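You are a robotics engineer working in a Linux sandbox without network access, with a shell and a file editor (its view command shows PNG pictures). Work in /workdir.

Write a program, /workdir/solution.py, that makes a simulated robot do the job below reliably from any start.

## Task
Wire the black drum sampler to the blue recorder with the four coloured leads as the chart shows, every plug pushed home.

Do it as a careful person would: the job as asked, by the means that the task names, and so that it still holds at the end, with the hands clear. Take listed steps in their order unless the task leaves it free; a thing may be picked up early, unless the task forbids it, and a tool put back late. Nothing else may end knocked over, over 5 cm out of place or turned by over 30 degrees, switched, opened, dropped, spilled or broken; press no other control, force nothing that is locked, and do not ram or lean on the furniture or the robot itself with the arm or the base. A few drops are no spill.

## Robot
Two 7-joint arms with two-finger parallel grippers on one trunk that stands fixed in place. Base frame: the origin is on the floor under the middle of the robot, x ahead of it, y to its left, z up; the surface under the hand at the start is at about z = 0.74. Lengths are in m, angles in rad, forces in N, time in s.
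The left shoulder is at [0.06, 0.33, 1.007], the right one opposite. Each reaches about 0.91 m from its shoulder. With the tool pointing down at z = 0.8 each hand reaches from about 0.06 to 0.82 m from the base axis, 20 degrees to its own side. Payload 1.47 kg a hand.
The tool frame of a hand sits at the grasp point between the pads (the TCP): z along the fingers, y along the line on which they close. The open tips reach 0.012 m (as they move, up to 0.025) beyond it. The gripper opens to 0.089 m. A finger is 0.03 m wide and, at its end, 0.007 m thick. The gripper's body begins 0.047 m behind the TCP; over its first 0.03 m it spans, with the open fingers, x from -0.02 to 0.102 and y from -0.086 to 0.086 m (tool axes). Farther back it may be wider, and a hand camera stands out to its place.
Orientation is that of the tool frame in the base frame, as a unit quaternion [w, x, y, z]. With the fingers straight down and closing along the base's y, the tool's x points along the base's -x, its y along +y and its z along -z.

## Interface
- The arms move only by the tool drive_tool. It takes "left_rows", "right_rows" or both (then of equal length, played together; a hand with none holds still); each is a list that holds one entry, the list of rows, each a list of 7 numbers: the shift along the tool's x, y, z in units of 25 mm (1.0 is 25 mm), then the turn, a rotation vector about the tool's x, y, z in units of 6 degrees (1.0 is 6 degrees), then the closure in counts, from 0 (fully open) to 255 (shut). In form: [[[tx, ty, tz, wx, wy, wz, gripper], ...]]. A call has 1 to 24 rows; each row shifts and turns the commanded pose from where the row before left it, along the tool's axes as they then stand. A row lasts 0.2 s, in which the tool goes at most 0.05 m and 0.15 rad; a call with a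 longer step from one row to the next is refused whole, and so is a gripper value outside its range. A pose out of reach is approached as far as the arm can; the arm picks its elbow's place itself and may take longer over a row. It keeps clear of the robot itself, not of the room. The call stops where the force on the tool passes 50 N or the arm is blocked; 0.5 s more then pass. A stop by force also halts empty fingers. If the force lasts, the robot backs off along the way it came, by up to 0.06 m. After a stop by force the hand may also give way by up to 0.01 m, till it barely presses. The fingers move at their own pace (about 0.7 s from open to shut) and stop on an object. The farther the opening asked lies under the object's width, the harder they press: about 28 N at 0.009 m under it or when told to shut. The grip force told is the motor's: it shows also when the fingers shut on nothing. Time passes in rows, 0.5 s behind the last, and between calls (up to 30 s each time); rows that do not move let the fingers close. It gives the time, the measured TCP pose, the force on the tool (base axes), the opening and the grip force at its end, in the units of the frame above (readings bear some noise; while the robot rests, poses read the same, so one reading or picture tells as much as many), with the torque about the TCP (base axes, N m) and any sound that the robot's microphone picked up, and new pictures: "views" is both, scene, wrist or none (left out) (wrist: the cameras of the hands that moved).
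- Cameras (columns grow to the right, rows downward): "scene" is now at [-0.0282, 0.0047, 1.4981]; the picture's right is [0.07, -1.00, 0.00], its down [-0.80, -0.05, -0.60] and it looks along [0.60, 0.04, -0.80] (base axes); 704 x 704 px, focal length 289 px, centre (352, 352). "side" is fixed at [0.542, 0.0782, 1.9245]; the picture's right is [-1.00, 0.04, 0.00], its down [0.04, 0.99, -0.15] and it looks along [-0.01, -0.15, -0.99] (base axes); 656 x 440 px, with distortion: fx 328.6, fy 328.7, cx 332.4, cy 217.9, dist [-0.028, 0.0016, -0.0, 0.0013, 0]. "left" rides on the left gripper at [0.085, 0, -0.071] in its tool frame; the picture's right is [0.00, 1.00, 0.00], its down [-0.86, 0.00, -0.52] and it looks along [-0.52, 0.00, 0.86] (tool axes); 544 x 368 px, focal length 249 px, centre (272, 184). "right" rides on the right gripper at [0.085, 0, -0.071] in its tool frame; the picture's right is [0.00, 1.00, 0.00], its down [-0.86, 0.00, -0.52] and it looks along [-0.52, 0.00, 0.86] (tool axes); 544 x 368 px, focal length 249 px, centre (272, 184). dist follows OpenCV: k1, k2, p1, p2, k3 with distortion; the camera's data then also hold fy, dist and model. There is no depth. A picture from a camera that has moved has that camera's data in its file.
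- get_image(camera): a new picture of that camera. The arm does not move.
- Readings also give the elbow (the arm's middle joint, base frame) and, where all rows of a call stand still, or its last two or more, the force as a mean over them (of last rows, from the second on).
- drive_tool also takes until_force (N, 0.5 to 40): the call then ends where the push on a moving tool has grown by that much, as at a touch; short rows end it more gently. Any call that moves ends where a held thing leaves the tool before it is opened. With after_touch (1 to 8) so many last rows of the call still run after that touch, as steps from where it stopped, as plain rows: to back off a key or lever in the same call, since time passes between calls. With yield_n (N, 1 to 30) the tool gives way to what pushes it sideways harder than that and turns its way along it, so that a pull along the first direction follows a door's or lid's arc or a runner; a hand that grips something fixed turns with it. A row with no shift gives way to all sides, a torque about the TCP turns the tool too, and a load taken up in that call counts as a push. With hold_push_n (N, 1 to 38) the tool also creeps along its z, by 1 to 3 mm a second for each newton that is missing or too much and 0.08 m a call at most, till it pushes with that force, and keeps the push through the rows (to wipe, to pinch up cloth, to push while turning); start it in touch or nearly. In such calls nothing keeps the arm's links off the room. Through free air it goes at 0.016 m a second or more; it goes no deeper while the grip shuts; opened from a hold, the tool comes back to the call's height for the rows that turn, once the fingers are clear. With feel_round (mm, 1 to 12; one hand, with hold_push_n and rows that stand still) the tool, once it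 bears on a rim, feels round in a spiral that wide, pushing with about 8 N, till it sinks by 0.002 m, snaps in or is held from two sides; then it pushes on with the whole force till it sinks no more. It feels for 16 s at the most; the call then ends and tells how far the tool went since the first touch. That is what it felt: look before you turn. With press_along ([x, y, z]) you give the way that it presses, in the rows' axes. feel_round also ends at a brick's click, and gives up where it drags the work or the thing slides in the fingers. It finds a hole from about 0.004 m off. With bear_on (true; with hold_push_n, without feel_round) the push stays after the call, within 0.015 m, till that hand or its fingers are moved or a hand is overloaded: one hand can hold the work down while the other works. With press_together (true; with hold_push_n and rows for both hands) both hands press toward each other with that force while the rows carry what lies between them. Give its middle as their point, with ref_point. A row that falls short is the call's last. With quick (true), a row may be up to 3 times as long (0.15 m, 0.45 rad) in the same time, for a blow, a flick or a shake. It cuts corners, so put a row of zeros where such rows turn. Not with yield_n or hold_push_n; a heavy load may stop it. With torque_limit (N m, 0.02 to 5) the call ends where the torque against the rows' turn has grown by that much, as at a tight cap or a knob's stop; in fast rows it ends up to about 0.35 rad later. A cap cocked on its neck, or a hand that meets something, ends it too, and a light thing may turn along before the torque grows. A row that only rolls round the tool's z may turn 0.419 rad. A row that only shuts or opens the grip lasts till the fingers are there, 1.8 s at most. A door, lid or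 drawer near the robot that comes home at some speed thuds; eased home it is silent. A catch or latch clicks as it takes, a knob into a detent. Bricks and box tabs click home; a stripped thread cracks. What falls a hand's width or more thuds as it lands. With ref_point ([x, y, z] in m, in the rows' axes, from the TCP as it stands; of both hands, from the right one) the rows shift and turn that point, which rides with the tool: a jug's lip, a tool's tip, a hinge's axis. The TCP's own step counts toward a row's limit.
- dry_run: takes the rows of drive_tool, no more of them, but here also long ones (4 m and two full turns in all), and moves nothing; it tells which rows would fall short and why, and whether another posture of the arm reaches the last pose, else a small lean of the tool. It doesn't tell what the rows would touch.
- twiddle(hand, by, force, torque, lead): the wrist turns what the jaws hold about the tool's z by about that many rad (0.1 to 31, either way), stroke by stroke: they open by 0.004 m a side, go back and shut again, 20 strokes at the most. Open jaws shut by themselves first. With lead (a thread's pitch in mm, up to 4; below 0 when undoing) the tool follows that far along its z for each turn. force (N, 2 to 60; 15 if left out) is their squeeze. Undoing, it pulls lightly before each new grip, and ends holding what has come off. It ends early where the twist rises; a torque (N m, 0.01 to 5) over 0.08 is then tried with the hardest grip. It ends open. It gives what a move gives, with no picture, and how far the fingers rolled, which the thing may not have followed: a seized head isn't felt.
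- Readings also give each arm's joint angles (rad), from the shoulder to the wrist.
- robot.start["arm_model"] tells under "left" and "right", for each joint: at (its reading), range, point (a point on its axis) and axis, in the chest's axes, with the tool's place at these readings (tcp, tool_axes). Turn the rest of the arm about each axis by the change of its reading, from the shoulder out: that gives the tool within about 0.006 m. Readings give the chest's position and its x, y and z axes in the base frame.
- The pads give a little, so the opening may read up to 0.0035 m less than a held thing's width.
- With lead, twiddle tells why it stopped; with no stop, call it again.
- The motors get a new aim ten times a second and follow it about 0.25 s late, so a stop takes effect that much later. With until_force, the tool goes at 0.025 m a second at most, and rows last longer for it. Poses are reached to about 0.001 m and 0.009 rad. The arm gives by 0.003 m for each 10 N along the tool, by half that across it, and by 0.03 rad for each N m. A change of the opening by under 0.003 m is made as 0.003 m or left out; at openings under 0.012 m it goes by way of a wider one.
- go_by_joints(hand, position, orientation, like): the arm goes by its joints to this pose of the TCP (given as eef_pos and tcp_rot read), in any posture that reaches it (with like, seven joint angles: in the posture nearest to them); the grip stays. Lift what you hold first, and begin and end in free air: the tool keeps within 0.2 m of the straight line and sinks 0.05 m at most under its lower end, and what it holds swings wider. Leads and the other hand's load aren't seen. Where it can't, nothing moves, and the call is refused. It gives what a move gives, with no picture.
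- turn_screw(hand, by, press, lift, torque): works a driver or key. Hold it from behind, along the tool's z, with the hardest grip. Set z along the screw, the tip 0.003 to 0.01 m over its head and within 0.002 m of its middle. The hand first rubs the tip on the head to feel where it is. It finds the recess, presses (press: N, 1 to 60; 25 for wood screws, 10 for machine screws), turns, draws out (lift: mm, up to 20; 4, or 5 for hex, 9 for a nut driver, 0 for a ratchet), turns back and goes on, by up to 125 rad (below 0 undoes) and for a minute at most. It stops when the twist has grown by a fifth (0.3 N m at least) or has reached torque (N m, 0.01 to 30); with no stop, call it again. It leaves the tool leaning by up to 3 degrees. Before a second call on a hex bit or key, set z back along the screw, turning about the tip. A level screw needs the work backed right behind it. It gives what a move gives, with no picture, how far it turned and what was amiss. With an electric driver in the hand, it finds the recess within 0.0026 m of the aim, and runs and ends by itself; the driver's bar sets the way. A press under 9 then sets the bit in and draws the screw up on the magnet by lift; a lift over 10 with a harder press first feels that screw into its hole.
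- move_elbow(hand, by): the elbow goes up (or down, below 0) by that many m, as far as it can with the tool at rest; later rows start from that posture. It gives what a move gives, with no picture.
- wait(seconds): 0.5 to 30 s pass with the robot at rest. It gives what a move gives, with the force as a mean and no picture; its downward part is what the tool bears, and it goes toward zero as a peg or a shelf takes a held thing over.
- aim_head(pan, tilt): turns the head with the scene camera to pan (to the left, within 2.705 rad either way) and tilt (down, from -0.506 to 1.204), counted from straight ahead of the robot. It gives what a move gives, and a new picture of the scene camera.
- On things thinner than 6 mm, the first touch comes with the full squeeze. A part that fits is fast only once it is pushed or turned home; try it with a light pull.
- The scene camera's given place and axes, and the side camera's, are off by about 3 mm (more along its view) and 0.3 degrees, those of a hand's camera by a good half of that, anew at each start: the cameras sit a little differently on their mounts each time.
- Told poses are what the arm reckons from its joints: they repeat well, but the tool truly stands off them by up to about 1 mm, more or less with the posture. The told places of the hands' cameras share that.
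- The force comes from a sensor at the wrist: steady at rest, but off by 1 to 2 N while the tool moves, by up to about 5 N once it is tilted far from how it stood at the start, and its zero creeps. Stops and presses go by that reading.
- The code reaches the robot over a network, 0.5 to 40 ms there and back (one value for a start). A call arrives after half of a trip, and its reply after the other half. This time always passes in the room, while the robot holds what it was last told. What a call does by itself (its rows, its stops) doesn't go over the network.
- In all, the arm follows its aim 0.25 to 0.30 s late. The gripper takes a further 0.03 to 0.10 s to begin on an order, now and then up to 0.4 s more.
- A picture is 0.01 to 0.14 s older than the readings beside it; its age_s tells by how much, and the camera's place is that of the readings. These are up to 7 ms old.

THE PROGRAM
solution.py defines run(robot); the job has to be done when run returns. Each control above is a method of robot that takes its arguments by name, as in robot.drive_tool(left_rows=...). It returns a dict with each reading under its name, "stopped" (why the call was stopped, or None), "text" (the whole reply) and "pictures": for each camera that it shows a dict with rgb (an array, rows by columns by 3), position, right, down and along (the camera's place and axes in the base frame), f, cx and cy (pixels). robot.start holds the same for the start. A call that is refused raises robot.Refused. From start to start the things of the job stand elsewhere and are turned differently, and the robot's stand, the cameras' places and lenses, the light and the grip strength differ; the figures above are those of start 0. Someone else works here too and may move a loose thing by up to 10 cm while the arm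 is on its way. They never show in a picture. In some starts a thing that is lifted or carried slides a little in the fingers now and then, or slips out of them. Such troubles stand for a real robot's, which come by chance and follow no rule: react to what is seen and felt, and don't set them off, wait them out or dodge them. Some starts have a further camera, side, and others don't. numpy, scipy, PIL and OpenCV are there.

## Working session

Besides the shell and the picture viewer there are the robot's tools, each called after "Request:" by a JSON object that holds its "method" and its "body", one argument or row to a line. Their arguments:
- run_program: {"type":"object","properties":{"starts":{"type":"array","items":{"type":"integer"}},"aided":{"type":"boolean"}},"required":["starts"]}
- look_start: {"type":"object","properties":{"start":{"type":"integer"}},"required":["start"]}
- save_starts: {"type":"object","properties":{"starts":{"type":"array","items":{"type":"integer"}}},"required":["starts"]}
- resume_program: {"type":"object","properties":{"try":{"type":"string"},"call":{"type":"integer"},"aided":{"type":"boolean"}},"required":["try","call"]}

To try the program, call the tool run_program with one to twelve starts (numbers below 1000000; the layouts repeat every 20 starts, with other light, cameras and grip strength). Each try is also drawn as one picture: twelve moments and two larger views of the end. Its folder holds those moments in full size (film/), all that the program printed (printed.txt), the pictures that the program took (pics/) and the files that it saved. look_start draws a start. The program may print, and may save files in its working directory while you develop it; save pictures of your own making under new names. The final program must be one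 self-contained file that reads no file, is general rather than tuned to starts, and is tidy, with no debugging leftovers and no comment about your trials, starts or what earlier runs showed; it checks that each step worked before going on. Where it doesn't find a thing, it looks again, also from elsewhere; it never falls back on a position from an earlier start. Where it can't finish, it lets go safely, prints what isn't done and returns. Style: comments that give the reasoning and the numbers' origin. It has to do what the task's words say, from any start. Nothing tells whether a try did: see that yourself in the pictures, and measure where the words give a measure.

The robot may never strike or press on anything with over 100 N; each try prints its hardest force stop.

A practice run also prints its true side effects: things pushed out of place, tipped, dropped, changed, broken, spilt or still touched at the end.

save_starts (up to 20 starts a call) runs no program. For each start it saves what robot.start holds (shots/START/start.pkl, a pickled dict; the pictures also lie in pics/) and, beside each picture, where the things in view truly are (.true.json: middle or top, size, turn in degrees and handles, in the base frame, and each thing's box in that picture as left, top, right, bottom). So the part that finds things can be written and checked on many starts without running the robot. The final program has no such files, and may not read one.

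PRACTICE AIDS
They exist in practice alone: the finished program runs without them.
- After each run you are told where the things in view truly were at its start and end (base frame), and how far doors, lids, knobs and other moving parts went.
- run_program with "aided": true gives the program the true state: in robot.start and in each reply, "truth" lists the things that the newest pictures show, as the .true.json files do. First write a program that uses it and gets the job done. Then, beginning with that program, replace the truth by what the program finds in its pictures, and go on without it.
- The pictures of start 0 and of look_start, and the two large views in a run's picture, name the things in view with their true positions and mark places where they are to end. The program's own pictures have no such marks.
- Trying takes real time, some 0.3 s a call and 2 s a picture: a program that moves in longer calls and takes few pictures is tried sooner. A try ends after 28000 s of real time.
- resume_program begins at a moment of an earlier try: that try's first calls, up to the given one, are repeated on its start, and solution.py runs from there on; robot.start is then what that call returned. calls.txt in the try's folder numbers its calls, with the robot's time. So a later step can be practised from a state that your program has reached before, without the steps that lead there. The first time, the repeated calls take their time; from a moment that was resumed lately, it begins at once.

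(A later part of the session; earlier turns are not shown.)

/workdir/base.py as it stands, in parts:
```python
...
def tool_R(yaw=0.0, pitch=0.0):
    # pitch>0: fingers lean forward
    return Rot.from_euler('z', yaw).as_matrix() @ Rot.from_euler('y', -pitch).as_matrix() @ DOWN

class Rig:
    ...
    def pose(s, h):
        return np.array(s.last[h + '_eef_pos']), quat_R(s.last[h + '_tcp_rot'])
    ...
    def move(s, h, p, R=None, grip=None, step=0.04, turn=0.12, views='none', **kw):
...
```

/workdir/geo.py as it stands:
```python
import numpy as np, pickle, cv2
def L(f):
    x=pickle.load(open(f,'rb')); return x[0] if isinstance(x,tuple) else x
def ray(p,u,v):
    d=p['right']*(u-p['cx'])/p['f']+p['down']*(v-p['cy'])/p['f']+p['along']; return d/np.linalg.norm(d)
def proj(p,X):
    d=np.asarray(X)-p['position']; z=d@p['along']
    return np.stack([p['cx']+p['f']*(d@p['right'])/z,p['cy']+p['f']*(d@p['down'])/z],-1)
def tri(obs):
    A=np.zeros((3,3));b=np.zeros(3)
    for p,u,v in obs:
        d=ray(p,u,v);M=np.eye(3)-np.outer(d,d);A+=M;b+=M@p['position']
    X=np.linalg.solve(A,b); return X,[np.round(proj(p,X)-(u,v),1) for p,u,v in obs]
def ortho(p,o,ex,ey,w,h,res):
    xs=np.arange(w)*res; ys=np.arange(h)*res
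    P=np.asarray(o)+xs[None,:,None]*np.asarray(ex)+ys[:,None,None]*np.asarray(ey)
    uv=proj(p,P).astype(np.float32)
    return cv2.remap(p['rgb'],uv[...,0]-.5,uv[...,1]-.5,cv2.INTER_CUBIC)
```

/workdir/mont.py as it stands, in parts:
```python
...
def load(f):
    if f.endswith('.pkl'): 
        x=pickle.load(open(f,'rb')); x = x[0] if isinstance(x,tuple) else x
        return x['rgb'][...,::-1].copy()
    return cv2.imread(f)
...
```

View /workdir/tmp/m.png

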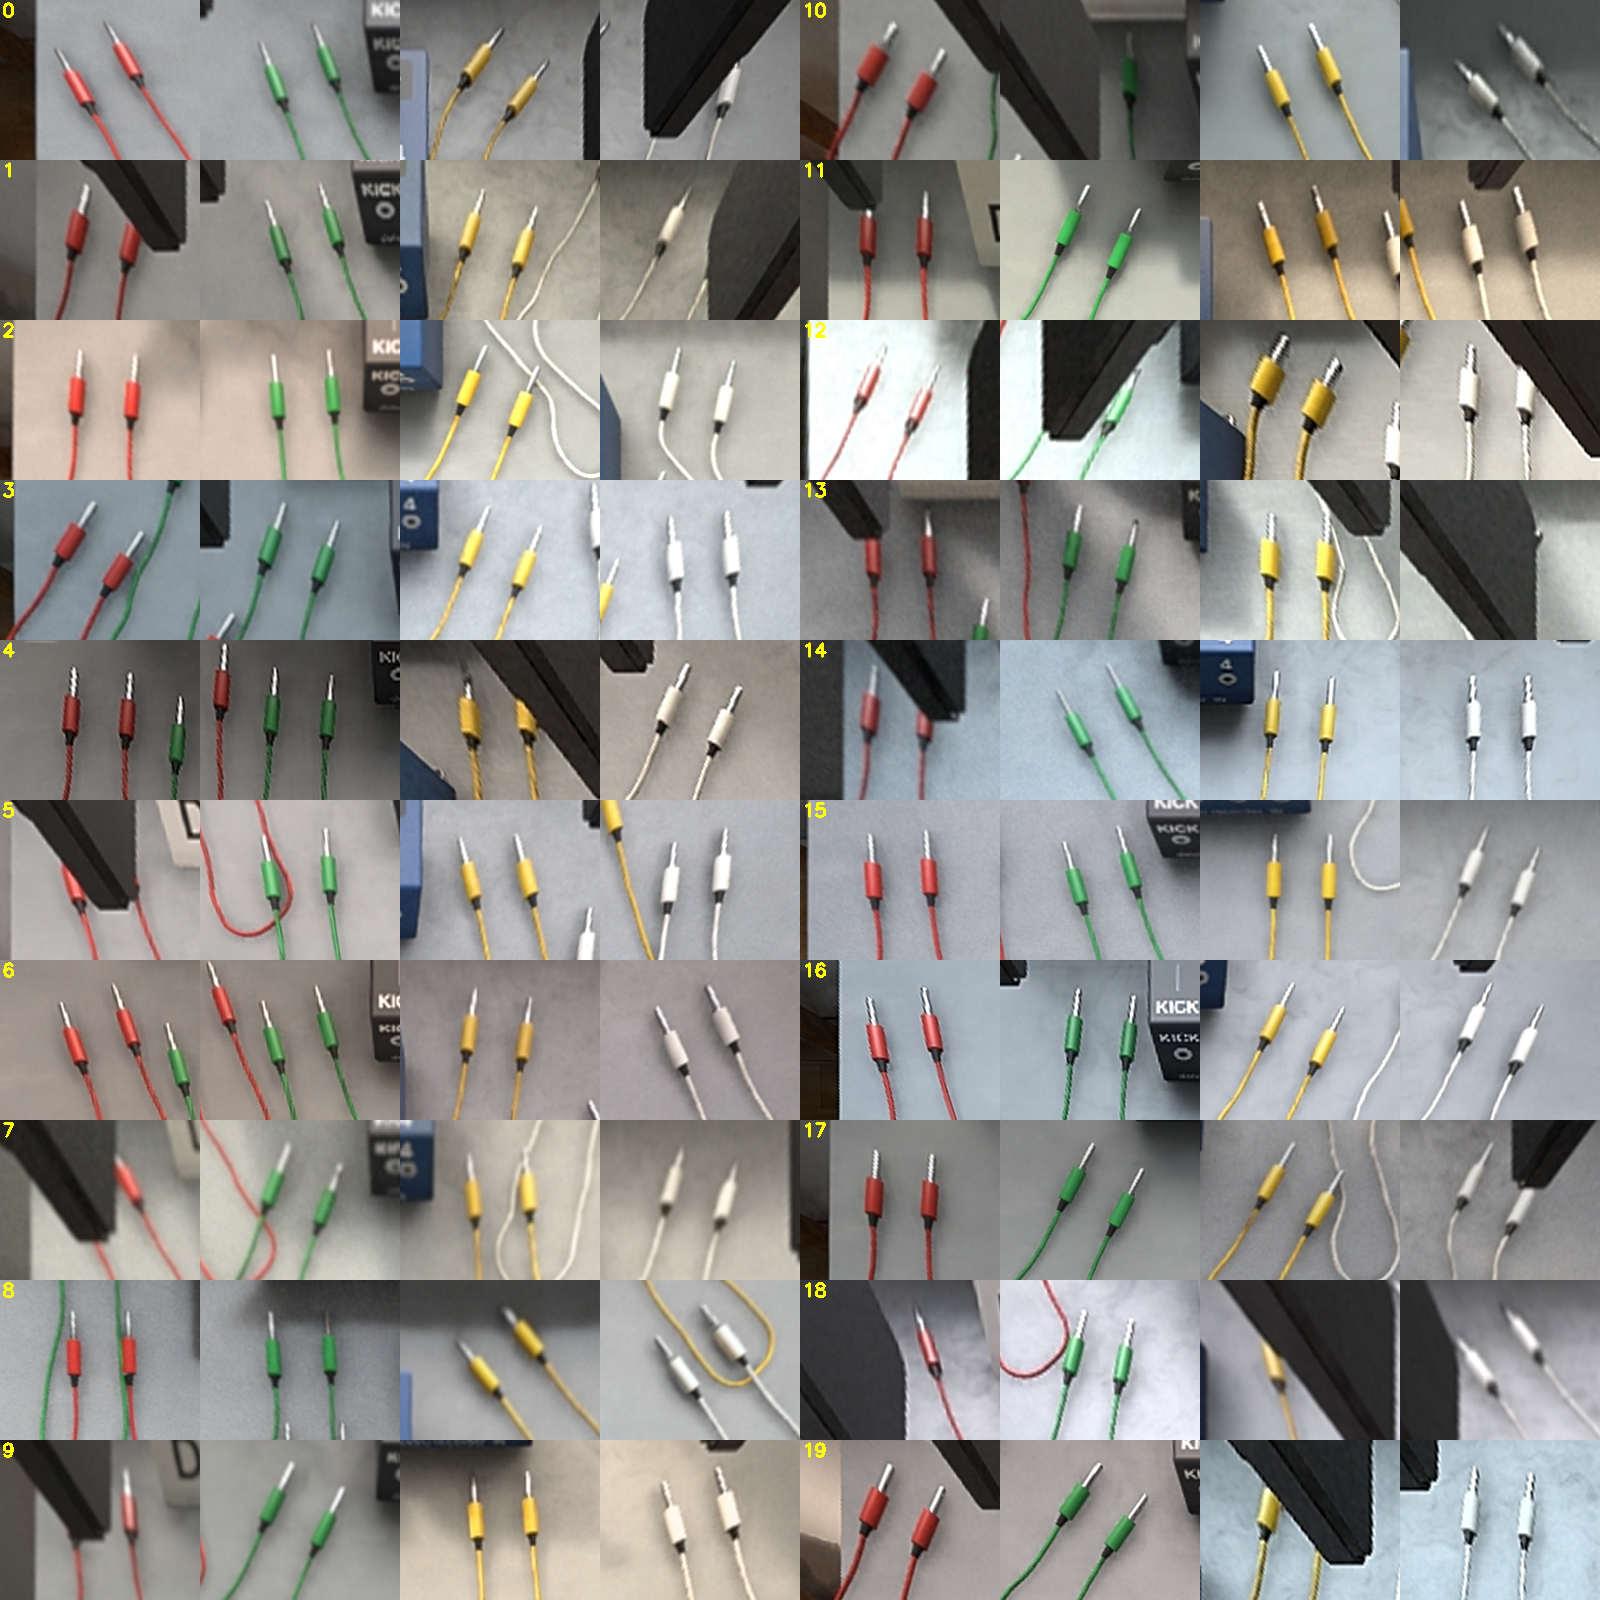

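```bash
cd /workdir && python3 -c "
import pickle
for s in range(20):
    d=pickle.load(open(f'shots/{s}/start.pkl','rb'))
    print(s,d['left_eef_pos'],d['left_joint angles'],d['left_tcp_rot'],'|',d['right_eef_pos'],d['right_joint angles'],d['right_tcp_rot'])
"
cat > tmp/blue.py <<'EOF'
import sys; sys.path.insert(0,'.')
from geo import *
def on_plane(p,uv,z):
    uv=np.asarray(uv,float)
    d=(uv[...,:1]-p['cx'])/p['f']*p['right']+(uv[...,1:]-p['cy'])/p['f']*p['down']+p['along']
    return p['position']+d*((z-p['position'][2])/d[...,2:])
for s in range(20):
    p=pickle.load(open(f'shots/{s}/start.pkl','rb'))['pictures']['scene']
    im=ortho(p,[0.95,0.6,0.79],[0,-1,0],[-1,0,0],400,217,0.003).astype(np.float32)
    g=np.median(im[60:160,100:300].reshape(-1,3),0)
    c=im/g; blue=(c[...,2]-c[...,0])/(c[...,2]+c[...,0]+.2)
    m=cv2.morphologyEx((blue>.17).astype(np.uint8),cv2.MORPH_OPEN,np.ones((5,5)))
    n,l,st,ce=cv2.connectedComponentsWithStats(m); k=1+np.argmax(st[1:,4])
    print(s,g,st[k],(0.95-ce[k][1]*.003).round(3),(0.6-ce[k][0]*.003).round(3),sorted(st[1:,4])[-3:])
EOF
python3 tmp/blue.py
```

```text
0 [0.4378, 0.1503, 1.0322] [0.7, -0.209, -0.232, 2.07, -0.049, 1.276, -2.655] [0.0, -0.001, 1.0, 0.0] | [0.4359, -0.1546, 1.0306] [1.452, -0.36, -0.876, 2.075, -0.284, 1.314, -2.463] [-0.001, -0.002, 1.0, -0.001]
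1 [0.4439, 0.1303, 1.0508] [0.923, -0.176, -0.407, 1.974, -0.068, 1.326, -2.602] [0.001, -0.001, 1.0, -0.002] | [0.441, -0.2119, 1.0489] [1.719, -0.742, -1.028, 2.044, -0.618, 1.545, -2.29] [0.0, -0.001, 1.0, 0.0]
2 [0.4396, 0.1443, 1.0521] [0.709, -0.197, -0.229, 2.002, -0.045, 1.333, -2.646] [0.0, 0.0, 1.0, 0.0] | [0.55, -0.3146, 1.0203] [1.829, -0.55, -1.497, 1.812, -0.557, 1.403, -2.695] [0.001, 0.0, 1.0, 0.0]
3 [0.4354, 0.1575, 1.0314] [0.695, -0.229, -0.237, 2.089, -0.056, 1.274, -2.662] [0.0, -0.001, 1.0, 0.0] | [0.4232, -0.1876, 1.0757] [1.433, -0.496, -0.824, 2.021, -0.36, 1.478, -2.433] [0.0, 0.0, 1.0, 0.0]
4 [0.3524, 0.1708, 1.0976] [0.92, -0.515, -0.307, 2.121, -0.15, 1.517, -2.482] [0.0, 0.0, 1.0, 0.001] | [0.3412, -0.6153, 1.0996] [-0.951, -0.262, 0.134, 1.93, 0.035, 1.47, 2.316] [0.0, 0.0, 1.0, 0.0]
5 [0.3677, 0.1353, 1.0771] [1.066, -0.426, -0.398, 2.103, -0.162, 1.438, -2.416] [-0.001, -0.002, 1.0, 0.0] | [0.4315, -0.1666, 1.0361] [1.442, -0.412, -0.866, 2.087, -0.319, 1.342, -2.447] [0.0, 0.0, 1.0, 0.0]
6 [0.3856, 0.0696, 1.0922] [0.585, -0.208, 0.079, 1.902, 0.016, 1.447, -2.482] [0.0, 0.0, 1.0, 0.0] | [0.4029, -0.3369, 1.0693] [-0.96, -0.644, 0.677, 2.168, 0.387, 1.508, 2.726] [0.0, 0.0, 1.0, 0.0]
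7 [0.3843, 0.0743, 1.1094] [0.586, -0.211, 0.072, 1.857, 0.014, 1.496, -2.487] [0.0, 0.0, 1.0, 0.0] | [0.3635, -0.2855, 1.1126] [1.311, -0.855, -0.67, 2.098, -0.497, 1.756, -2.412] [-0.001, -0.002, 1.0, -0.001]
8 [0.4314, 0.2468, 1.0248] [1.004, -0.435, -0.66, 2.199, -0.269, 1.304, -2.676] [0.0, -0.001, 1.0, -0.001] | [0.4441, -0.1296, 1.0609] [0.923, -0.171, -0.405, 1.939, -0.068, 1.36, -2.602] [0.0, 0.0, 1.0, 0.0]
9 [0.4568, 0.2559, 1.0437] [1.246, -0.44, -0.878, 2.072, -0.34, 1.372, -2.655] [0.0, 0.0, 1.0, 0.0] | [0.3681, -0.1323, 1.1093] [1.011, -0.393, -0.34, 1.993, -0.129, 1.525, -2.443] [-0.001, -0.001, 1.0, -0.002]
10 [0.4201, 0.1939, 1.0533] [0.674, -0.332, -0.264, 2.115, -0.087, 1.347, -2.698] [0.0, 0.0, 1.0, 0.0] | [0.4399, -0.1437, 1.0484] [1.456, -0.316, -0.867, 2.004, -0.244, 1.353, -2.475] [0.0, -0.001, 1.0, 0.0]
11 [0.4618, 0.2849, 1.0164] [1.239, -0.468, -0.949, 2.138, -0.389, 1.311, -2.693] [-0.001, 0.0, 1.0, 0.0] | [0.4444, -0.1293, 1.0352] [0.918, -0.168, -0.403, 2.011, -0.068, 1.286, -2.602] [0.0, 0.0, 1.0, 0.0]
12 [0.3401, 0.6165, 1.1032] [-0.555, -0.264, -0.204, 1.916, -0.052, 1.482, 2.395] [0.0, -0.001, 1.0, 0.0] | [0.4541, -0.6642, 1.0601] [-0.607, 0.129, -0.105, 1.62, 0.014, 1.393, 2.428] [0.001, 0.0, 1.0, 0.0]
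13 [0.4284, 0.175, 1.0708] [0.684, -0.278, -0.244, 2.019, -0.068, 1.393, -2.681] [0.0, -0.001, 1.0, 0.0] | [0.3424, -0.6141, 1.086] [-0.948, -0.265, 0.134, 1.972, 0.035, 1.433, 2.32] [0.0, 0.0, 1.0, 0.0]
14 [0.3936, 0.2426, 1.0691] [1.435, -0.778, -0.796, 2.15, -0.527, 1.59, -2.349] [0.002, 0.001, 1.0, 0.0] | [0.3807, -0.091, 1.1167] [0.826, -0.255, -0.155, 1.873, -0.038, 1.52, -2.464] [0.0, 0.0, 1.0, 0.0]
15 [0.4274, 0.1771, 1.0506] [0.688, -0.284, -0.255, 2.084, -0.072, 1.335, -2.681] [0.0, 0.0, 1.0, 0.0] | [0.4301, -0.1713, 1.0773] [1.468, -0.438, -0.85, 1.981, -0.328, 1.464, -2.44] [0.001, 0.0, 1.0, 0.0]
16 [0.446, 0.1231, 1.0585] [0.726, -0.145, -0.216, 1.932, -0.031, 1.351, -2.623] [0.0, 0.0, 1.0, 0.0] | [0.4304, -0.1696, 1.0398] [1.44, -0.426, -0.86, 2.086, -0.326, 1.356, -2.445] [0.0, -0.001, 1.0, 0.0]
17 [0.4588, 0.0605, 1.0117] [0.503, 0.016, 0.093, 1.894, -0.002, 1.234, -2.546] [-0.001, 0.0, 1.0, 0.0] | [0.4151, -0.2801, 1.0377] [1.457, -0.853, -0.913, 2.187, -0.641, 1.569, -2.388] [0.0, -0.001, 1.0, -0.001]
18 [0.3511, 0.1736, 1.1075] [1.065, -0.545, -0.405, 2.091, -0.206, 1.559, -2.424] [0.0, 0.0, 1.0, 0.0] | [0.3437, -0.6129, 1.0978] [-0.946, -0.262, 0.136, 1.936, 0.035, 1.464, 2.325] [0.0, 0.0, 1.0, 0.0]
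19 [0.4434, 0.1328, 1.0126] [0.902, -0.168, -0.398, 2.075, -0.068, 1.223, -2.609] [0.0, 0.0, 1.0, 0.0] | [0.3416, -0.6152, 1.116] [-0.742, -0.25, -0.044, 1.874, -0.01, 1.517, 2.36] [0.0, 0.0, 1.0, 0.0]
0 [123. 111. 103.] [208 108  51  22 695] 0.591 -0.101 [np.int32(74), np.int32(695)]
1 [116. 126. 123.] [208  91  54  24 930] 0.643 -0.099 [np.int32(56), np.int32(930)]
2 [104. 100.  93.] [224 124  52  22 856] 0.546 -0.145 [np.int32(45), np.int32(856)]
3 [102. 111. 111.] [206 109  33  22 445] 0.591 -0.071 [np.int32(59), np.int32(232), np.int32(445)]
4 [86. 80. 75.] [209 108  35  41 931] 0.56 -0.069 [np.int32(56), np.int32(257), np.int32(931)]
5 [116. 125. 128.] [209 129  22  20 316] 0.534 -0.056 [np.int32(159), np.int32(200), np.int32(316)]
6 [98. 95. 94.] [239 145  36  20 509] 0.488 -0.167 [np.int32(30), np.int32(192), np.int32(509)]
7 [103. 110. 108.] [239 111  54  23 918] 0.585 -0.193 [np.int32(59), np.int32(110), np.int32(918)]
8 [77. 73. 69.] [ 193  127   53   38 1163] 0.508 -0.064 [np.int32(163), np.int32(1163)]
9 [100.  94.  86.] [191 112  53  22 823] 0.582 -0.046 [np.int32(823)]
10 [85. 89. 88.] [172  76  56  25 947] 0.686 0.006 [np.int32(60), np.int32(947)]
11 [88. 84. 76.] [ 192  128   55   36 1349] 0.509 -0.05 [np.int32(65), np.int32(1349)]
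12 [157. 157. 152.] [193  76  51  24 744] 0.686 -0.056 [np.int32(35), np.int32(59), np.int32(744)]
13 [83. 82. 78.] [ 206   81   53   53 1496] 0.612 -0.082 [np.int32(62), np.int32(141), np.int32(1496)]
14 [93. 88. 86.] [ 172  109   60   42 1798] 0.563 -0.001 [np.int32(71), np.int32(1798)]
15 [118. 121. 125.] [190 146  33  19 494] 0.486 -0.017 [np.int32(49), np.int32(223), np.int32(494)]
16 [110. 120. 126.] [208 109  52  22 703] 0.591 -0.103 [np.int32(30), np.int32(59), np.int32(703)]
17 [103.5 100.   96. ] [237 126  53  22 856] 0.541 -0.187 [np.int32(52), np.int32(856)]
18 [104. 105. 110.] [206  96  53  23 884] 0.629 -0.092 [np.int32(56), np.int32(884)]
19 [117. 111. 105.] [207 128  53  20 788] 0.537 -0.095 [np.int32(30), np.int32(788)]
```

```bash
cd /workdir && cat base.py > solution.py; cat >> solution.py <<'EOF'

def proj(p,X):
    d=np.asarray(X)-p['position']; z=d@p['along']
    return np.stack([p['cx']+p['f']*(d@p['right'])/z,p['cy']+p['f']*(d@p['down'])/z],-1)
def ortho(p,o,ex,ey,w,h,res):
    xs=np.arange(w)*res; ys=np.arange(h)*res
    P=np.asarray(o)+xs[None,:,None]*np.asarray(ex)+ys[:,None,None]*np.asarray(ey)
    uv=proj(p,P).astype(np.float32)
    return cv2.remap(p['rgb'],uv[...,0]-.5,uv[...,1]-.5,cv2.INTER_CUBIC)
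def run(robot):
    g = Rig(robot); np.set_printoptions(precision=4, suppress=True); data = {}
    def shot(cam, name):
        r = robot.get_image(camera=cam); data[name] = dict(pic=r['pictures'][cam], truth=r['truth'], pose=g.pose(cam) if cam != 'scene' else None)
        if 'out of reach' in g.last['text']: print(name, 'out of reach')
    def park(h):
        s = 1 if h == 'left' else -1
        q = Rot.from_matrix(tool_R(s * 1.3)).as_quat()
        g.last = robot.go_by_joints(hand=h, position=[0.34, s * 0.60, 1.08], orientation=[q[3], q[0], q[1], q[2]], like=[-0.75, -0.26, 0, 1.93, 0, 1.47, -2.5])
        print(h, g.last[h + '_joint angles'], g.last['time_s'])
    park('left'); park('right')
    r = g.last = robot.aim_head(pan=0.0, tilt=0.85); p = r['pictures']['scene']; data['head'] = dict(pic=p, truth=r['truth'])
    im=ortho(p,[0.95,0.6,0.79],[0,-1,0],[-1,0,0],400,217,0.003).astype(np.float32)
    w=np.median(im[60:160,100:300].reshape(-1,3),0)
    c=im/w; blue=(c[...,2]-c[...,0])/(c[...,2]+c[...,0]+.2)
    m=cv2.morphologyEx((blue>.17).astype(np.uint8),cv2.MORPH_OPEN,np.ones((5,5)))
    n,l,st,ce=cv2.connectedComponentsWithStats(m); k=1+np.argmax(st[1:,4])
    fx = 0.95 - (st[k][1] + st[k][3]) * .003 + 0.04; y0 = 0.6 - ce[k][0] * .003 + 0.105; print('coarse', fx, y0)
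    for h, s in (('left', 1), ('right', -1)):
        g.move(h, [fx - 0.12, y0 + s * 0.33, 0.98], tool_R(s * 0.45, -0.15)); shot(h, h + '_near')
        g.move(h, [fx + 0.02, y0 + s * 0.33, 0.98], tool_R(s * 0.35, 0.0)); shot(h, h + '_far')
        if h == 'left':
            g.move(h, [fx - 0.10, y0 + 0.105, 1.08], tool_R(0, 0.75)); shot(h, 'chart')
        g.move(h, [fx - 0.09, y0 + s * 0.07, 0.90], tool_R(0, 0.35)); shot(h, h + '_j1')
        g.move(h, [fx - 0.09, y0 - s * 0.07, 0.90], tool_R(0, 0.35)); shot(h, h + '_j2')
        if h == 'left':
            g.move(h, [fx - 0.12, y0 + s * 0.2, 1.02], tool_R(0.3, 0)); park(h)
    pickle.dump(data, open('survey.pkl', 'wb'))
EOF
```

```text
(no output)
```

Request:
{"method": "run_program", "body": {
  "starts": [0,1,2,3,4,5,6,7,8,9,10,11],
  "aided": true
}}

```text
start 0: the program ran to its end; ended at 33 s after 23 calls; force stops 0; side effects: none; picture: runs/006_start0/film.png
truly, at the start (base frame, m): red lead middle [0.407, 0.349, 0.743]; red plug middle [0.52, 0.443, 0.747], turned -61.0 degrees; red plug middle [0.547, 0.395, 0.747], turned -61.0 degrees; yellow lead middle [0.619, -0.226, 0.743]; yellow plug middle [0.767, -0.251, 0.747], turned -125.0 degrees; yellow plug middle [0.735, -0.296, 0.747], turned -125.0 degrees; green lead middle [0.478, 0.213, 0.743]; green plug middle [0.604, 0.289, 0.747], turned -70.0 degrees; green plug middle [0.624, 0.237, 0.747], turned -70.0 degrees; white lead middle [0.573, -0.373, 0.743]; white plug middle [0.72, -0.386, 0.747], turned -106.0 degrees; white plug middle [0.705, -0.44, 0.747], turned -106.0 degrees; wiring chart middle [0.822, 0.107, 0.873], turned -92.0 degrees
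truly, at the end (base frame, m): red lead middle [0.407, 0.349, 0.743]; red plug middle [0.52, 0.443, 0.747], turned -61.0 degrees; red plug middle [0.547, 0.395, 0.747], turned -61.0 degrees; yellow lead middle [0.619, -0.226, 0.743]; yellow plug middle [0.767, -0.251, 0.747], turned -125.0 degrees; yellow plug middle [0.735, -0.296, 0.747], turned -125.0 degrees; green lead middle [0.478, 0.213, 0.743]; green plug middle [0.604, 0.289, 0.747], turned -70.0 degrees; green plug middle [0.624, 0.237, 0.747], turned -70.0 degrees; white lead middle [0.573, -0.373, 0.743]; white plug middle [0.72, -0.386, 0.747], turned -106.0 degrees; white plug middle [0.705, -0.44, 0.747], turned -106.0 degrees; wiring chart middle [0.822, 0.107, 0.873], turned -92.0 degrees
left [-0.679, -0.305, -0.073, 2.028, -0.026, 1.419, -2.583] 2.5
right [-0.682, -0.307, -0.072, 2.03, -0.021, 1.414, -2.59] 5.6
coarse 0.6 0.010136597938144268
left [-0.689, -0.298, -0.063, 2.021, -0.017, 1.422, -2.59] 23.2

start 1: the program ran to its end; ended at 27 s after 23 calls; force stops 0; side effects: none; picture: runs/006_start1/film.png
truly, at the start (base frame, m): red lead middle [0.562, 0.445, 0.743]; red plug middle [0.709, 0.438, 0.747], turned -104.0 degrees; red plug middle [0.696, 0.384, 0.747], turned -104.0 degrees; yellow lead middle [0.586, -0.217, 0.743]; yellow plug middle [0.732, -0.234, 0.747], turned -107.0 degrees; yellow plug middle [0.716, -0.287, 0.747], turned -107.0 degrees; green lead middle [0.515, 0.208, 0.743]; green plug middle [0.645, 0.277, 0.747], turned -73.0 degrees; green plug middle [0.662, 0.223, 0.747], turned -73.0 degrees; white lead middle [0.67, -0.337, 0.743]; white plug middle [0.812, -0.376, 0.747], turned -116.0 degrees; white plug middle [0.787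, -0.426, 0.747], turned -116.0 degrees
truly, at the end (base frame, m): red lead middle [0.562, 0.445, 0.743]; red plug middle [0.709, 0.438, 0.747], turned -104.0 degrees; red plug middle [0.696, 0.384, 0.747], turned -104.0 degrees; yellow lead middle [0.586, -0.217, 0.743]; yellow plug middle [0.732, -0.234, 0.747], turned -107.0 degrees; yellow plug middle [0.716, -0.287, 0.747], turned -107.0 degrees; green lead middle [0.515, 0.208, 0.743]; green plug middle [0.645, 0.277, 0.747], turned -73.0 degrees; green plug middle [0.662, 0.223, 0.747], turned -73.0 degrees; white lead middle [0.67, -0.337, 0.743]; white plug middle [0.812, -0.376, 0.747], turned -116.0 degrees; white plug middle [0.787, -0.426, 0.747], turned -116.0 degrees; wiring chart middle [0.874, 0.11, 0.873], turned -91.0 degrees
left [-0.681, -0.302, -0.075, 2.025, -0.019, 1.419, -2.594] 2.6
right [-0.679, -0.304, -0.075, 2.025, -0.021, 1.419, -2.594] 6.1
coarse 0.645 0.007392742796157883
left [-0.719, -0.311, -0.045, 2.032, -0.01, 1.415, -2.597] 19.9

start 2: the program ran to its end; ended at 32 s after 23 calls; force stops 0; side effects: none; picture: runs/006_start2/film.png
truly, at the start (base frame, m): red lead middle [0.443, 0.352, 0.743]; red plug middle [0.589, 0.369, 0.747], turned -94.0 degrees; red plug middle [0.585, 0.313, 0.747], turned -94.0 degrees; yellow lead middle [0.405, -0.24, 0.743]; yellow plug middle [0.55, -0.269, 0.747], turned -112.0 degrees; yellow plug middle [0.529, -0.321, 0.747], turned -112.0 degrees; green lead middle [0.417, 0.186, 0.743]; green plug middle [0.558, 0.226, 0.747], turned -85.0 degrees; green plug middle [0.563, 0.171, 0.747], turned -85.0 degrees; white lead middle [0.538, -0.354, 0.743]; white plug middle [0.672, -0.29, 0.747], turned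 -103.0 degrees; white plug middle [0.659, -0.344, 0.747], turned -103.0 degrees; wiring chart middle [0.778, 0.075, 0.873], turned -90.0 degrees
truly, at the end (base frame, m): red lead middle [0.443, 0.352, 0.743]; red plug middle [0.589, 0.369, 0.747], turned -94.0 degrees; red plug middle [0.585, 0.313, 0.747], turned -94.0 degrees; yellow lead middle [0.405, -0.24, 0.743]; yellow plug middle [0.55, -0.269, 0.747], turned -112.0 degrees; yellow plug middle [0.529, -0.321, 0.747], turned -112.0 degrees; green lead middle [0.417, 0.186, 0.743]; green plug middle [0.558, 0.226, 0.747], turned -85.0 degrees; green plug middle [0.563, 0.171, 0.747], turned -85.0 degrees; white lead middle [0.538, -0.354, 0.743]; white plug middle [0.672, -0.29, 0.747], turned -103.0 degrees; white plug middle [0.659, -0.344, 0.747], turned -103.0 degrees; wiring chart middle [0.778, 0.075, 0.873], turned -90.0 degrees
left [-0.675, -0.305, -0.079, 2.028, -0.026, 1.417, -2.588] 2.5
right [-0.677, -0.304, -0.077, 2.028, -0.023, 1.417, -2.588] 6.1
coarse 0.552 -0.04180380499405477
left [-0.691, -0.302, -0.061, 2.025, -0.016, 1.419, -2.592] 23.3

start 3: the program ran to its end; ended at 31 s after 23 calls; force stops 0; side effects: none; picture: runs/006_start3/film.png
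truly, at the start (base frame, m): red lead middle [0.452, 0.474, 0.741]; red plug middle [0.59, 0.421, 0.747], turned -122.0 degrees; red plug middle [0.56, 0.374, 0.747], turned -122.0 degrees; yellow lead middle [0.452, -0.198, 0.743]; yellow plug middle [0.597, -0.225, 0.747], turned -111.0 degrees; yellow plug middle [0.576, -0.277, 0.747], turned -111.0 degrees; green lead middle [0.521, 0.335, 0.743]; green plug middle [0.666, 0.315, 0.747], turned -109.0 degrees; green plug middle [0.648, 0.262, 0.747], turned -109.0 degrees; white lead middle [0.476, -0.388, 0.743]; white plug middle [0.617, -0.346, 0.747], turned -84.0 degrees; white plug middle [0.622, -0.402, 0.747], turned -84.0 degrees; wiring chart middle [0.827, 0.096, 0.873], turned -91.0 degrees
truly, at the end (base frame, m): red lead middle [0.452, 0.474, 0.741]; red plug middle [0.59, 0.421, 0.747], turned -122.0 degrees; red plug middle [0.56, 0.374, 0.747], turned -122.0 degrees; yellow lead middle [0.452, -0.198, 0.743]; yellow plug middle [0.597, -0.225, 0.747], turned -111.0 degrees; yellow plug middle [0.576, -0.277, 0.747], turned -111.0 degrees; green lead middle [0.521, 0.335, 0.743]; green plug middle [0.666, 0.315, 0.747], turned -109.0 degrees; green plug middle [0.648, 0.262, 0.747], turned -109.0 degrees; white lead middle [0.476, -0.388, 0.743]; white plug middle [0.617, -0.346, 0.747], turned -84.0 degrees; white plug middle [0.622, -0.402, 0.747], turned -84.0 degrees; wiring chart middle [0.827, 0.096, 0.873], turned -91.0 degrees
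left [-0.682, -0.307, -0.072, 2.03, -0.023, 1.414, -2.585] 2.5
right [-0.674, -0.309, -0.08, 2.033, -0.023, 1.412, -2.585] 5.6
coarse 0.597 0.039387283236994156
left [-0.689, -0.302, -0.066, 2.025, -0.017, 1.422, -2.594] 21.5

start 4: the program ran to its end; ended at 33 s after 23 calls; force stops 0; side effects: none; picture: runs/006_start4/film.png
truly, at the start (base frame, m): red lead middle [0.418, 0.379, 0.743]; red plug middle [0.564, 0.396, 0.747], turned -94.0 degrees; red plug middle [0.56, 0.341, 0.747], turned -94.0 degrees; yellow lead middle [0.569, -0.245, 0.743]; yellow plug middle [0.711, -0.209, 0.747], turned -87.0 degrees; yellow plug middle [0.715, -0.265, 0.747], turned -87.0 degrees; green lead middle [0.389, 0.275, 0.743]; green plug middle [0.535, 0.291, 0.747], turned -95.0 degrees; green plug middle [0.531, 0.235, 0.747], turned -95.0 degrees; white lead middle [0.454, -0.363, 0.743]; white plug middle [0.598, -0.396, 0.747], turned -114.0 degrees; white plug middle [0.575, -0.447, 0.747], turned -114.0 degrees; black pickup middle [0.416, -0.66, 0.755], turned -90.0 degrees; gold pickup middle [0.416, -0.75, 0.755], turned -90.0 degrees; pickup ring middle [0.526, -0.66, 0.744], turned -90.0 degrees; pickup ring middle [0.526, -0.75, 0.744], turned -90.0 degrees
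truly, at the end (base frame, m): red lead middle [0.418, 0.379, 0.743]; red plug middle [0.564, 0.396, 0.747], turned -94.0 degrees; red plug middle [0.56, 0.341, 0.747], turned -94.0 degrees; yellow lead middle [0.569, -0.245, 0.743]; yellow plug middle [0.715, -0.265, 0.747], turned -87.0 degrees; green lead middle [0.389, 0.275, 0.743]; green plug middle [0.535, 0.291, 0.747], turned -95.0 degrees; green plug middle [0.531, 0.235, 0.747], turned -95.0 degrees; white lead middle [0.454, -0.363, 0.743]; white plug middle [0.598, -0.396, 0.747], turned -114.0 degrees; white plug middle [0.575, -0.447, 0.747], turned -114.0 degrees; wiring chart middle [0.774, 0.144, 0.873], turned -89.0 degrees
left [-0.681, -0.305, -0.073, 2.028, -0.023, 1.417, -2.588] 2.6
right [-0.665, -0.305, -0.087, 2.028, -0.024, 1.417, -2.581] 8.8
coarse 0.5429999999999999 0.015044709388971636
left [-0.693, -0.305, -0.07, 2.028, -0.014, 1.417, -2.595] 23.1

start 5: the program ran to its end; ended at 28 s after 23 calls; force stops 0; side effects: none; picture: runs/006_start5/film.png
truly, at the start (base frame, m): red lead middle [0.535, 0.355, 0.743]; red plug middle [0.666, 0.422, 0.747], turned -74.0 degrees; red plug middle [0.682, 0.368, 0.747], turned -74.0 degrees; yellow lead middle [0.465, -0.303, 0.744]; yellow plug middle [0.604, -0.242, 0.747], turned -76.0 degrees; yellow plug middle [0.607, -0.299, 0.747], turned -75.0 degrees; green lead middle [0.361, 0.278, 0.743]; green plug middle [0.502, 0.319, 0.747], turned -81.0 degrees; green plug middle [0.508, 0.261, 0.747], turned -86.0 degrees; white lead middle [0.396, -0.378, 0.743]; white plug middle [0.534, -0.36, 0.747], turned -97.0 degrees; white plug middle [0.546, -0.412, 0.747], turned -95.0 degrees
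truly, at the end (base frame, m): red lead middle [0.535, 0.355, 0.743]; red plug middle [0.666, 0.422, 0.747], turned -74.0 degrees; red plug middle [0.682, 0.368, 0.747], turned -74.0 degrees; yellow lead middle [0.465, -0.303, 0.744]; yellow plug middle [0.604, -0.242, 0.747], turned -76.0 degrees; yellow plug middle [0.607, -0.299, 0.747], turned -75.0 degrees; green lead middle [0.361, 0.278, 0.743]; green plug middle [0.502, 0.319, 0.747], turned -81.0 degrees; green plug middle [0.508, 0.261, 0.747], turned -86.0 degrees; white lead middle [0.396, -0.378, 0.743]; white plug middle [0.534, -0.36, 0.747], turned -97.0 degrees; white plug middle [0.546, -0.412, 0.747], turned -95.0 degrees; wiring chart middle [0.773, 0.107, 0.873], turned -91.0 degrees
left [-0.684, -0.3, -0.07, 2.023, -0.021, 1.421, -2.59] 2.8
right [-0.686, -0.305, -0.068, 2.028, -0.021, 1.419, -2.588] 5.9
coarse 0.5429999999999999 -0.04773437500000009
left [-0.688, -0.304, -0.063, 2.026, -0.021, 1.419, -2.585] 20.7

start 6: the program ran to its end; ended at 34 s after 23 calls; force stops 0; side effects: none; picture: runs/006_start6/film.png
truly, at the start (base frame, m): red lead middle [0.406, 0.223, 0.743]; red plug middle [0.534, 0.296, 0.747], turned -71.0 degrees; red plug middle [0.552, 0.244, 0.747], turned -71.0 degrees; yellow lead middle [0.469, -0.363, 0.743]; yellow plug middle [0.616, -0.356, 0.747], turned -98.0 degrees; yellow plug middle [0.608, -0.411, 0.747], turned -98.0 degrees; green lead middle [0.381, 0.127, 0.743]; green plug middle [0.513, 0.192, 0.747], turned -74.0 degrees; green plug middle [0.528, 0.139, 0.747], turned -75.0 degrees; white lead middle [0.386, -0.576, 0.743]; white plug middle [0.506, -0.491, 0.747], turned -65.0 degrees; white plug middle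 [0.53, -0.542, 0.747], turned -65.0 degrees; wiring chart middle [0.728, 0.025, 0.873], turned -90.0 degrees
truly, at the end (base frame, m): red lead middle [0.406, 0.223, 0.743]; red plug middle [0.534, 0.296, 0.747], turned -71.0 degrees; red plug middle [0.552, 0.244, 0.747], turned -71.0 degrees; yellow lead middle [0.469, -0.363, 0.743]; yellow plug middle [0.616, -0.356, 0.747], turned -98.0 degrees; yellow plug middle [0.608, -0.411, 0.747], turned -98.0 degrees; green lead middle [0.381, 0.127, 0.743]; green plug middle [0.513, 0.192, 0.747], turned -74.0 degrees; green plug middle [0.528, 0.139, 0.747], turned -75.0 degrees; white lead middle [0.386, -0.576, 0.743]; white plug middle [0.506, -0.491, 0.747], turned -65.0 degrees; white plug middle [0.53, -0.542, 0.747], turned -65.0 degrees; wiring chart middle [0.728, 0.025, 0.873], turned -90.0 degrees
left [-0.682, -0.298, -0.073, 2.019, -0.021, 1.424, -2.59] 2.2
right [-0.642, -0.307, -0.105, 2.028, -0.031, 1.415, -2.581] 8.9
coarse 0.501 -0.07782636655948559
left [-0.689, -0.304, -0.068, 2.025, -0.017, 1.421, -2.595] 25.2

start 7: the program ran to its end; ended at 29 s after 23 calls; force stops 0; side effects: none; picture: runs/006_start7/film.png
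truly, at the start (base frame, m): red lead middle [0.585, 0.25, 0.744]; red plug middle [0.703, 0.338, 0.747], turned -64.0 degrees; red plug middle [0.728, 0.288, 0.747], turned -64.0 degrees; yellow lead middle [0.457, -0.369, 0.744]; yellow plug middle [0.597, -0.328, 0.747], turned -85.0 degrees; yellow plug middle [0.604, -0.383, 0.747], turned -85.0 degrees; green lead middle [0.459, 0.21, 0.743]; green plug middle [0.604, 0.185, 0.747], turned -111.0 degrees; green plug middle [0.584, 0.132, 0.747], turned -111.0 degrees; white lead middle [0.591, -0.405, 0.743]; white plug middle [0.738, -0.414, 0.747], turned -105.0 degrees; white plug middle [0.724, -0.468, 0.747], turned -105.0 degrees
truly, at the end (base frame, m): red lead middle [0.585, 0.25, 0.744]; red plug middle [0.703, 0.338, 0.747], turned -64.0 degrees; red plug middle [0.728, 0.288, 0.747], turned -64.0 degrees; yellow lead middle [0.457, -0.369, 0.744]; yellow plug middle [0.597, -0.328, 0.747], turned -85.0 degrees; yellow plug middle [0.604, -0.383, 0.747], turned -85.0 degrees; green lead middle [0.459, 0.21, 0.743]; green plug middle [0.604, 0.185, 0.747], turned -111.0 degrees; green plug middle [0.584, 0.132, 0.747], turned -111.0 degrees; white lead middle [0.591, -0.405, 0.743]; white plug middle [0.738, -0.414, 0.747], turned -105.0 degrees; white plug middle [0.724, -0.468, 0.747], turned -105.0 degrees; wiring chart middle [0.828, 0.025, 0.873], turned -90.0 degrees
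left [-0.684, -0.305, -0.073, 2.028, -0.017, 1.419, -2.592] 2.2
right [-0.681, -0.3, -0.072, 2.023, -0.024, 1.422, -2.592] 5.2
coarse 0.588 -0.0900972388955583
left [-0.686, -0.302, -0.072, 2.025, -0.017, 1.421, -2.59] 21.2

start 8: the program ran to its end; ended at 32 s after 23 calls; force stops 0; side effects: none; picture: runs/006_start8/film.png
truly, at the start (base frame, m): red lead middle [0.302, 0.339, 0.742]; red plug middle [0.446, 0.37, 0.747], turned -89.0 degrees; red plug middle [0.447, 0.315, 0.747], turned -89.0 degrees; yellow lead middle [0.547, -0.321, 0.743]; yellow plug middle [0.643, -0.209, 0.747], turned -52.0 degrees; yellow plug middle [0.678, -0.253, 0.747], turned -52.0 degrees; green lead middle [0.415, 0.359, 0.744]; green plug middle [0.557, 0.385, 0.747], turned -87.0 degrees; green plug middle [0.56, 0.329, 0.747], turned -87.0 degrees; white lead middle [0.378, -0.402, 0.743]; white plug middle [0.48, -0.295, 0.747], turned -55.0 degrees; white plug middle [0.512, -0.341, 0.747], turned -54.0 degrees; wiring chart middle [0.734, 0.188, 0.873], turned -90.0 degrees
truly, at the end (base frame, m): red lead middle [0.302, 0.339, 0.742]; red plug middle [0.446, 0.37, 0.747], turned -89.0 degrees; red plug middle [0.447, 0.315, 0.747], turned -89.0 degrees; yellow lead middle [0.547, -0.321, 0.743]; yellow plug middle [0.643, -0.209, 0.747], turned -52.0 degrees; yellow plug middle [0.678, -0.253, 0.747], turned -52.0 degrees; green lead middle [0.415, 0.359, 0.744]; green plug middle [0.557, 0.385, 0.747], turned -87.0 degrees; green plug middle [0.56, 0.329, 0.747], turned -87.0 degrees; white lead middle [0.378, -0.402, 0.743]; white plug middle [0.48, -0.295, 0.747], turned -55.0 degrees; white plug middle [0.512, -0.341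, 0.747], turned -54.0 degrees; wiring chart middle [0.734, 0.188, 0.873], turned -90.0 degrees
left [-0.682, -0.3, -0.072, 2.023, -0.019, 1.421, -2.59] 2.7
right [-0.677, -0.305, -0.075, 2.028, -0.024, 1.417, -2.59] 5.3
coarse 0.49799999999999994 0.04018276762402086
left [-0.695, -0.304, -0.061, 2.026, -0.017, 1.419, -2.594] 21.6

start 9: the program ran to its end; ended at 29 s after 23 calls; force stops 0; side effects: none; picture: runs/006_start9/film.png
truly, at the start (base frame, m): red lead middle [0.58, 0.457, 0.743]; red plug middle [0.722, 0.496, 0.747], turned -85.0 degrees; red plug middle [0.727, 0.44, 0.747], turned -85.0 degrees; yellow lead middle [0.379, -0.12, 0.742]; yellow plug middle [0.52, -0.081, 0.747], turned -85.0 degrees; yellow plug middle [0.525, -0.136, 0.747], turned -85.0 degrees; green lead middle [0.449, 0.375, 0.743]; green plug middle [0.591, 0.338, 0.747], turned -115.0 degrees; green plug middle [0.568, 0.288, 0.747], turned -115.0 degrees; white lead middle [0.453, -0.396, 0.743]; white plug middle [0.586, -0.333, 0.747], turned -75.0 degrees; white plug middle [0.6, -0.387, 0.747], turned -75.0 degrees; wiring chart middle [0.823, 0.193, 0.873], turned -91.0 degrees
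truly, at the end (base frame, m): red lead middle [0.58, 0.457, 0.743]; red plug middle [0.722, 0.496, 0.747], turned -85.0 degrees; red plug middle [0.727, 0.44, 0.747], turned -85.0 degrees; yellow lead middle [0.379, -0.12, 0.742]; yellow plug middle [0.52, -0.081, 0.747], turned -85.0 degrees; yellow plug middle [0.525, -0.136, 0.747], turned -85.0 degrees; green lead middle [0.449, 0.375, 0.743]; green plug middle [0.591, 0.338, 0.747], turned -115.0 degrees; green plug middle [0.568, 0.288, 0.747], turned -115.0 degrees; white lead middle [0.453, -0.396, 0.743]; white plug middle [0.586, -0.333, 0.747], turned -75.0 degrees; white plug middle [0.6, -0.387, 0.747], turned -75.0 degrees; wiring chart middle [0.823, 0.193, 0.873], turned -91.0 degrees
left [-0.682, -0.302, -0.07, 2.023, -0.023, 1.421, -2.59] 3.0
right [-0.684, -0.304, -0.073, 2.025, -0.017, 1.419, -2.594] 5.7
coarse 0.588 0.05672759856630817
left [-0.689, -0.298, -0.063, 2.021, -0.019, 1.424, -2.592] 20.1

start 10: the program ran to its end; ended at 32 s after 23 calls; force stops 0; side effects: none; picture: runs/006_start10/film.png
truly, at the start (base frame, m): red lead middle [0.53, 0.584, 0.737]; red plug middle [0.672, 0.543, 0.747], turned -118.0 degrees; red plug middle [0.645, 0.494, 0.747], turned -119.0 degrees; yellow lead middle [0.486, -0.222, 0.742]; yellow plug middle [0.607, -0.139, 0.747], turned -67.0 degrees; yellow plug middle [0.629, -0.19, 0.747], turned -67.0 degrees; green lead middle [0.62, 0.396, 0.743]; green plug middle [0.764, 0.423, 0.747], turned -90.0 degrees; green plug middle [0.764, 0.367, 0.747], turned -90.0 degrees; white lead middle [0.759, -0.26, 0.743]; white plug middle [0.853, -0.146, 0.747], turned -50.0 degrees; white plug middle [0.888, -0.189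, 0.747], turned -50.0 degrees
truly, at the end (base frame, m): red lead middle [0.53, 0.584, 0.737]; red plug middle [0.672, 0.543, 0.747], turned -118.0 degrees; red plug middle [0.645, 0.494, 0.747], turned -119.0 degrees; yellow lead middle [0.486, -0.222, 0.742]; yellow plug middle [0.607, -0.139, 0.747], turned -67.0 degrees; yellow plug middle [0.629, -0.19, 0.747], turned -67.0 degrees; green lead middle [0.62, 0.396, 0.743]; green plug middle [0.764, 0.423, 0.747], turned -90.0 degrees; green plug middle [0.764, 0.367, 0.747], turned -90.0 degrees; white lead middle [0.759, -0.26, 0.743]; white plug middle [0.853, -0.146, 0.747], turned -50.0 degrees; white plug middle [0.888, -0.189, 0.747], turned -50.0 degrees; wiring chart middle [0.919, 0.222, 0.873], turned -90.0 degrees
left [-0.67, -0.307, -0.08, 2.028, -0.026, 1.415, -2.588] 2.5
right [-0.677, -0.305, -0.079, 2.026, -0.021, 1.417, -2.59] 5.7
coarse 0.687 0.11122717149220486
left [-0.71, -0.305, -0.049, 2.028, -0.012, 1.419, -2.595] 22.2

start 11: the program ran to its end; ended at 31 s after 23 calls; force stops 0; side effects: none; picture: runs/006_start11/film.png
truly, at the start (base frame, m): red lead middle [0.513, 0.471, 0.743]; red plug middle [0.658, 0.494, 0.747], turned -92.0 degrees; red plug middle [0.656, 0.438, 0.747], turned -92.0 degrees; yellow lead middle [0.495, -0.269, 0.743]; yellow plug middle [0.625, -0.201, 0.747], turned -73.0 degrees; yellow plug middle [0.641, -0.254, 0.747], turned -73.0 degrees; green lead middle [0.308, 0.365, 0.743]; green plug middle [0.451, 0.33, 0.747], turned -114.0 degrees; green plug middle [0.428, 0.279, 0.747], turned -114.0 degrees; white lead middle [0.482, -0.386, 0.743]; white plug middle [0.615, -0.324, 0.747], turned -76.0 degrees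; white plug middle [0.629, -0.379, 0.747], turned -76.0 degrees; wiring chart middle [0.722, 0.175, 0.873], turned -90.0 degrees
truly, at the end (base frame, m): red lead middle [0.513, 0.471, 0.743]; red plug middle [0.658, 0.494, 0.747], turned -92.0 degrees; red plug middle [0.656, 0.438, 0.747], turned -92.0 degrees; yellow lead middle [0.495, -0.269, 0.743]; yellow plug middle [0.625, -0.201, 0.747], turned -73.0 degrees; yellow plug middle [0.641, -0.254, 0.747], turned -73.0 degrees; green lead middle [0.308, 0.365, 0.743]; green plug middle [0.451, 0.33, 0.747], turned -114.0 degrees; green plug middle [0.428, 0.279, 0.747], turned -114.0 degrees; white lead middle [0.482, -0.386, 0.743]; white plug middle [0.615, -0.324, 0.747], turned -76.0 degrees; white plug middle [0.629, -0.379, 0.747], turned -76.0 degrees; wiring chart middle [0.722, 0.175, 0.873], turned -90.0 degrees
left [-0.682, -0.3, -0.072, 2.023, -0.021, 1.422, -2.59] 3.0
right [-0.672, -0.302, -0.077, 2.025, -0.024, 1.417, -2.588] 6.3
coarse 0.49799999999999994 0.052646103896103816
left [-0.63, -0.304, -0.124, 2.023, -0.031, 1.419, -2.583] 21.1
```

```bash
ls /workdir/runs
```

```text
002_start0
003_start0
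004_start0
005_start0
006_start0
006_start1
006_start10
006_start11
006_start2
006_start3
006_start4
006_start5
006_start6
006_start7
006_start8
006_start9
```

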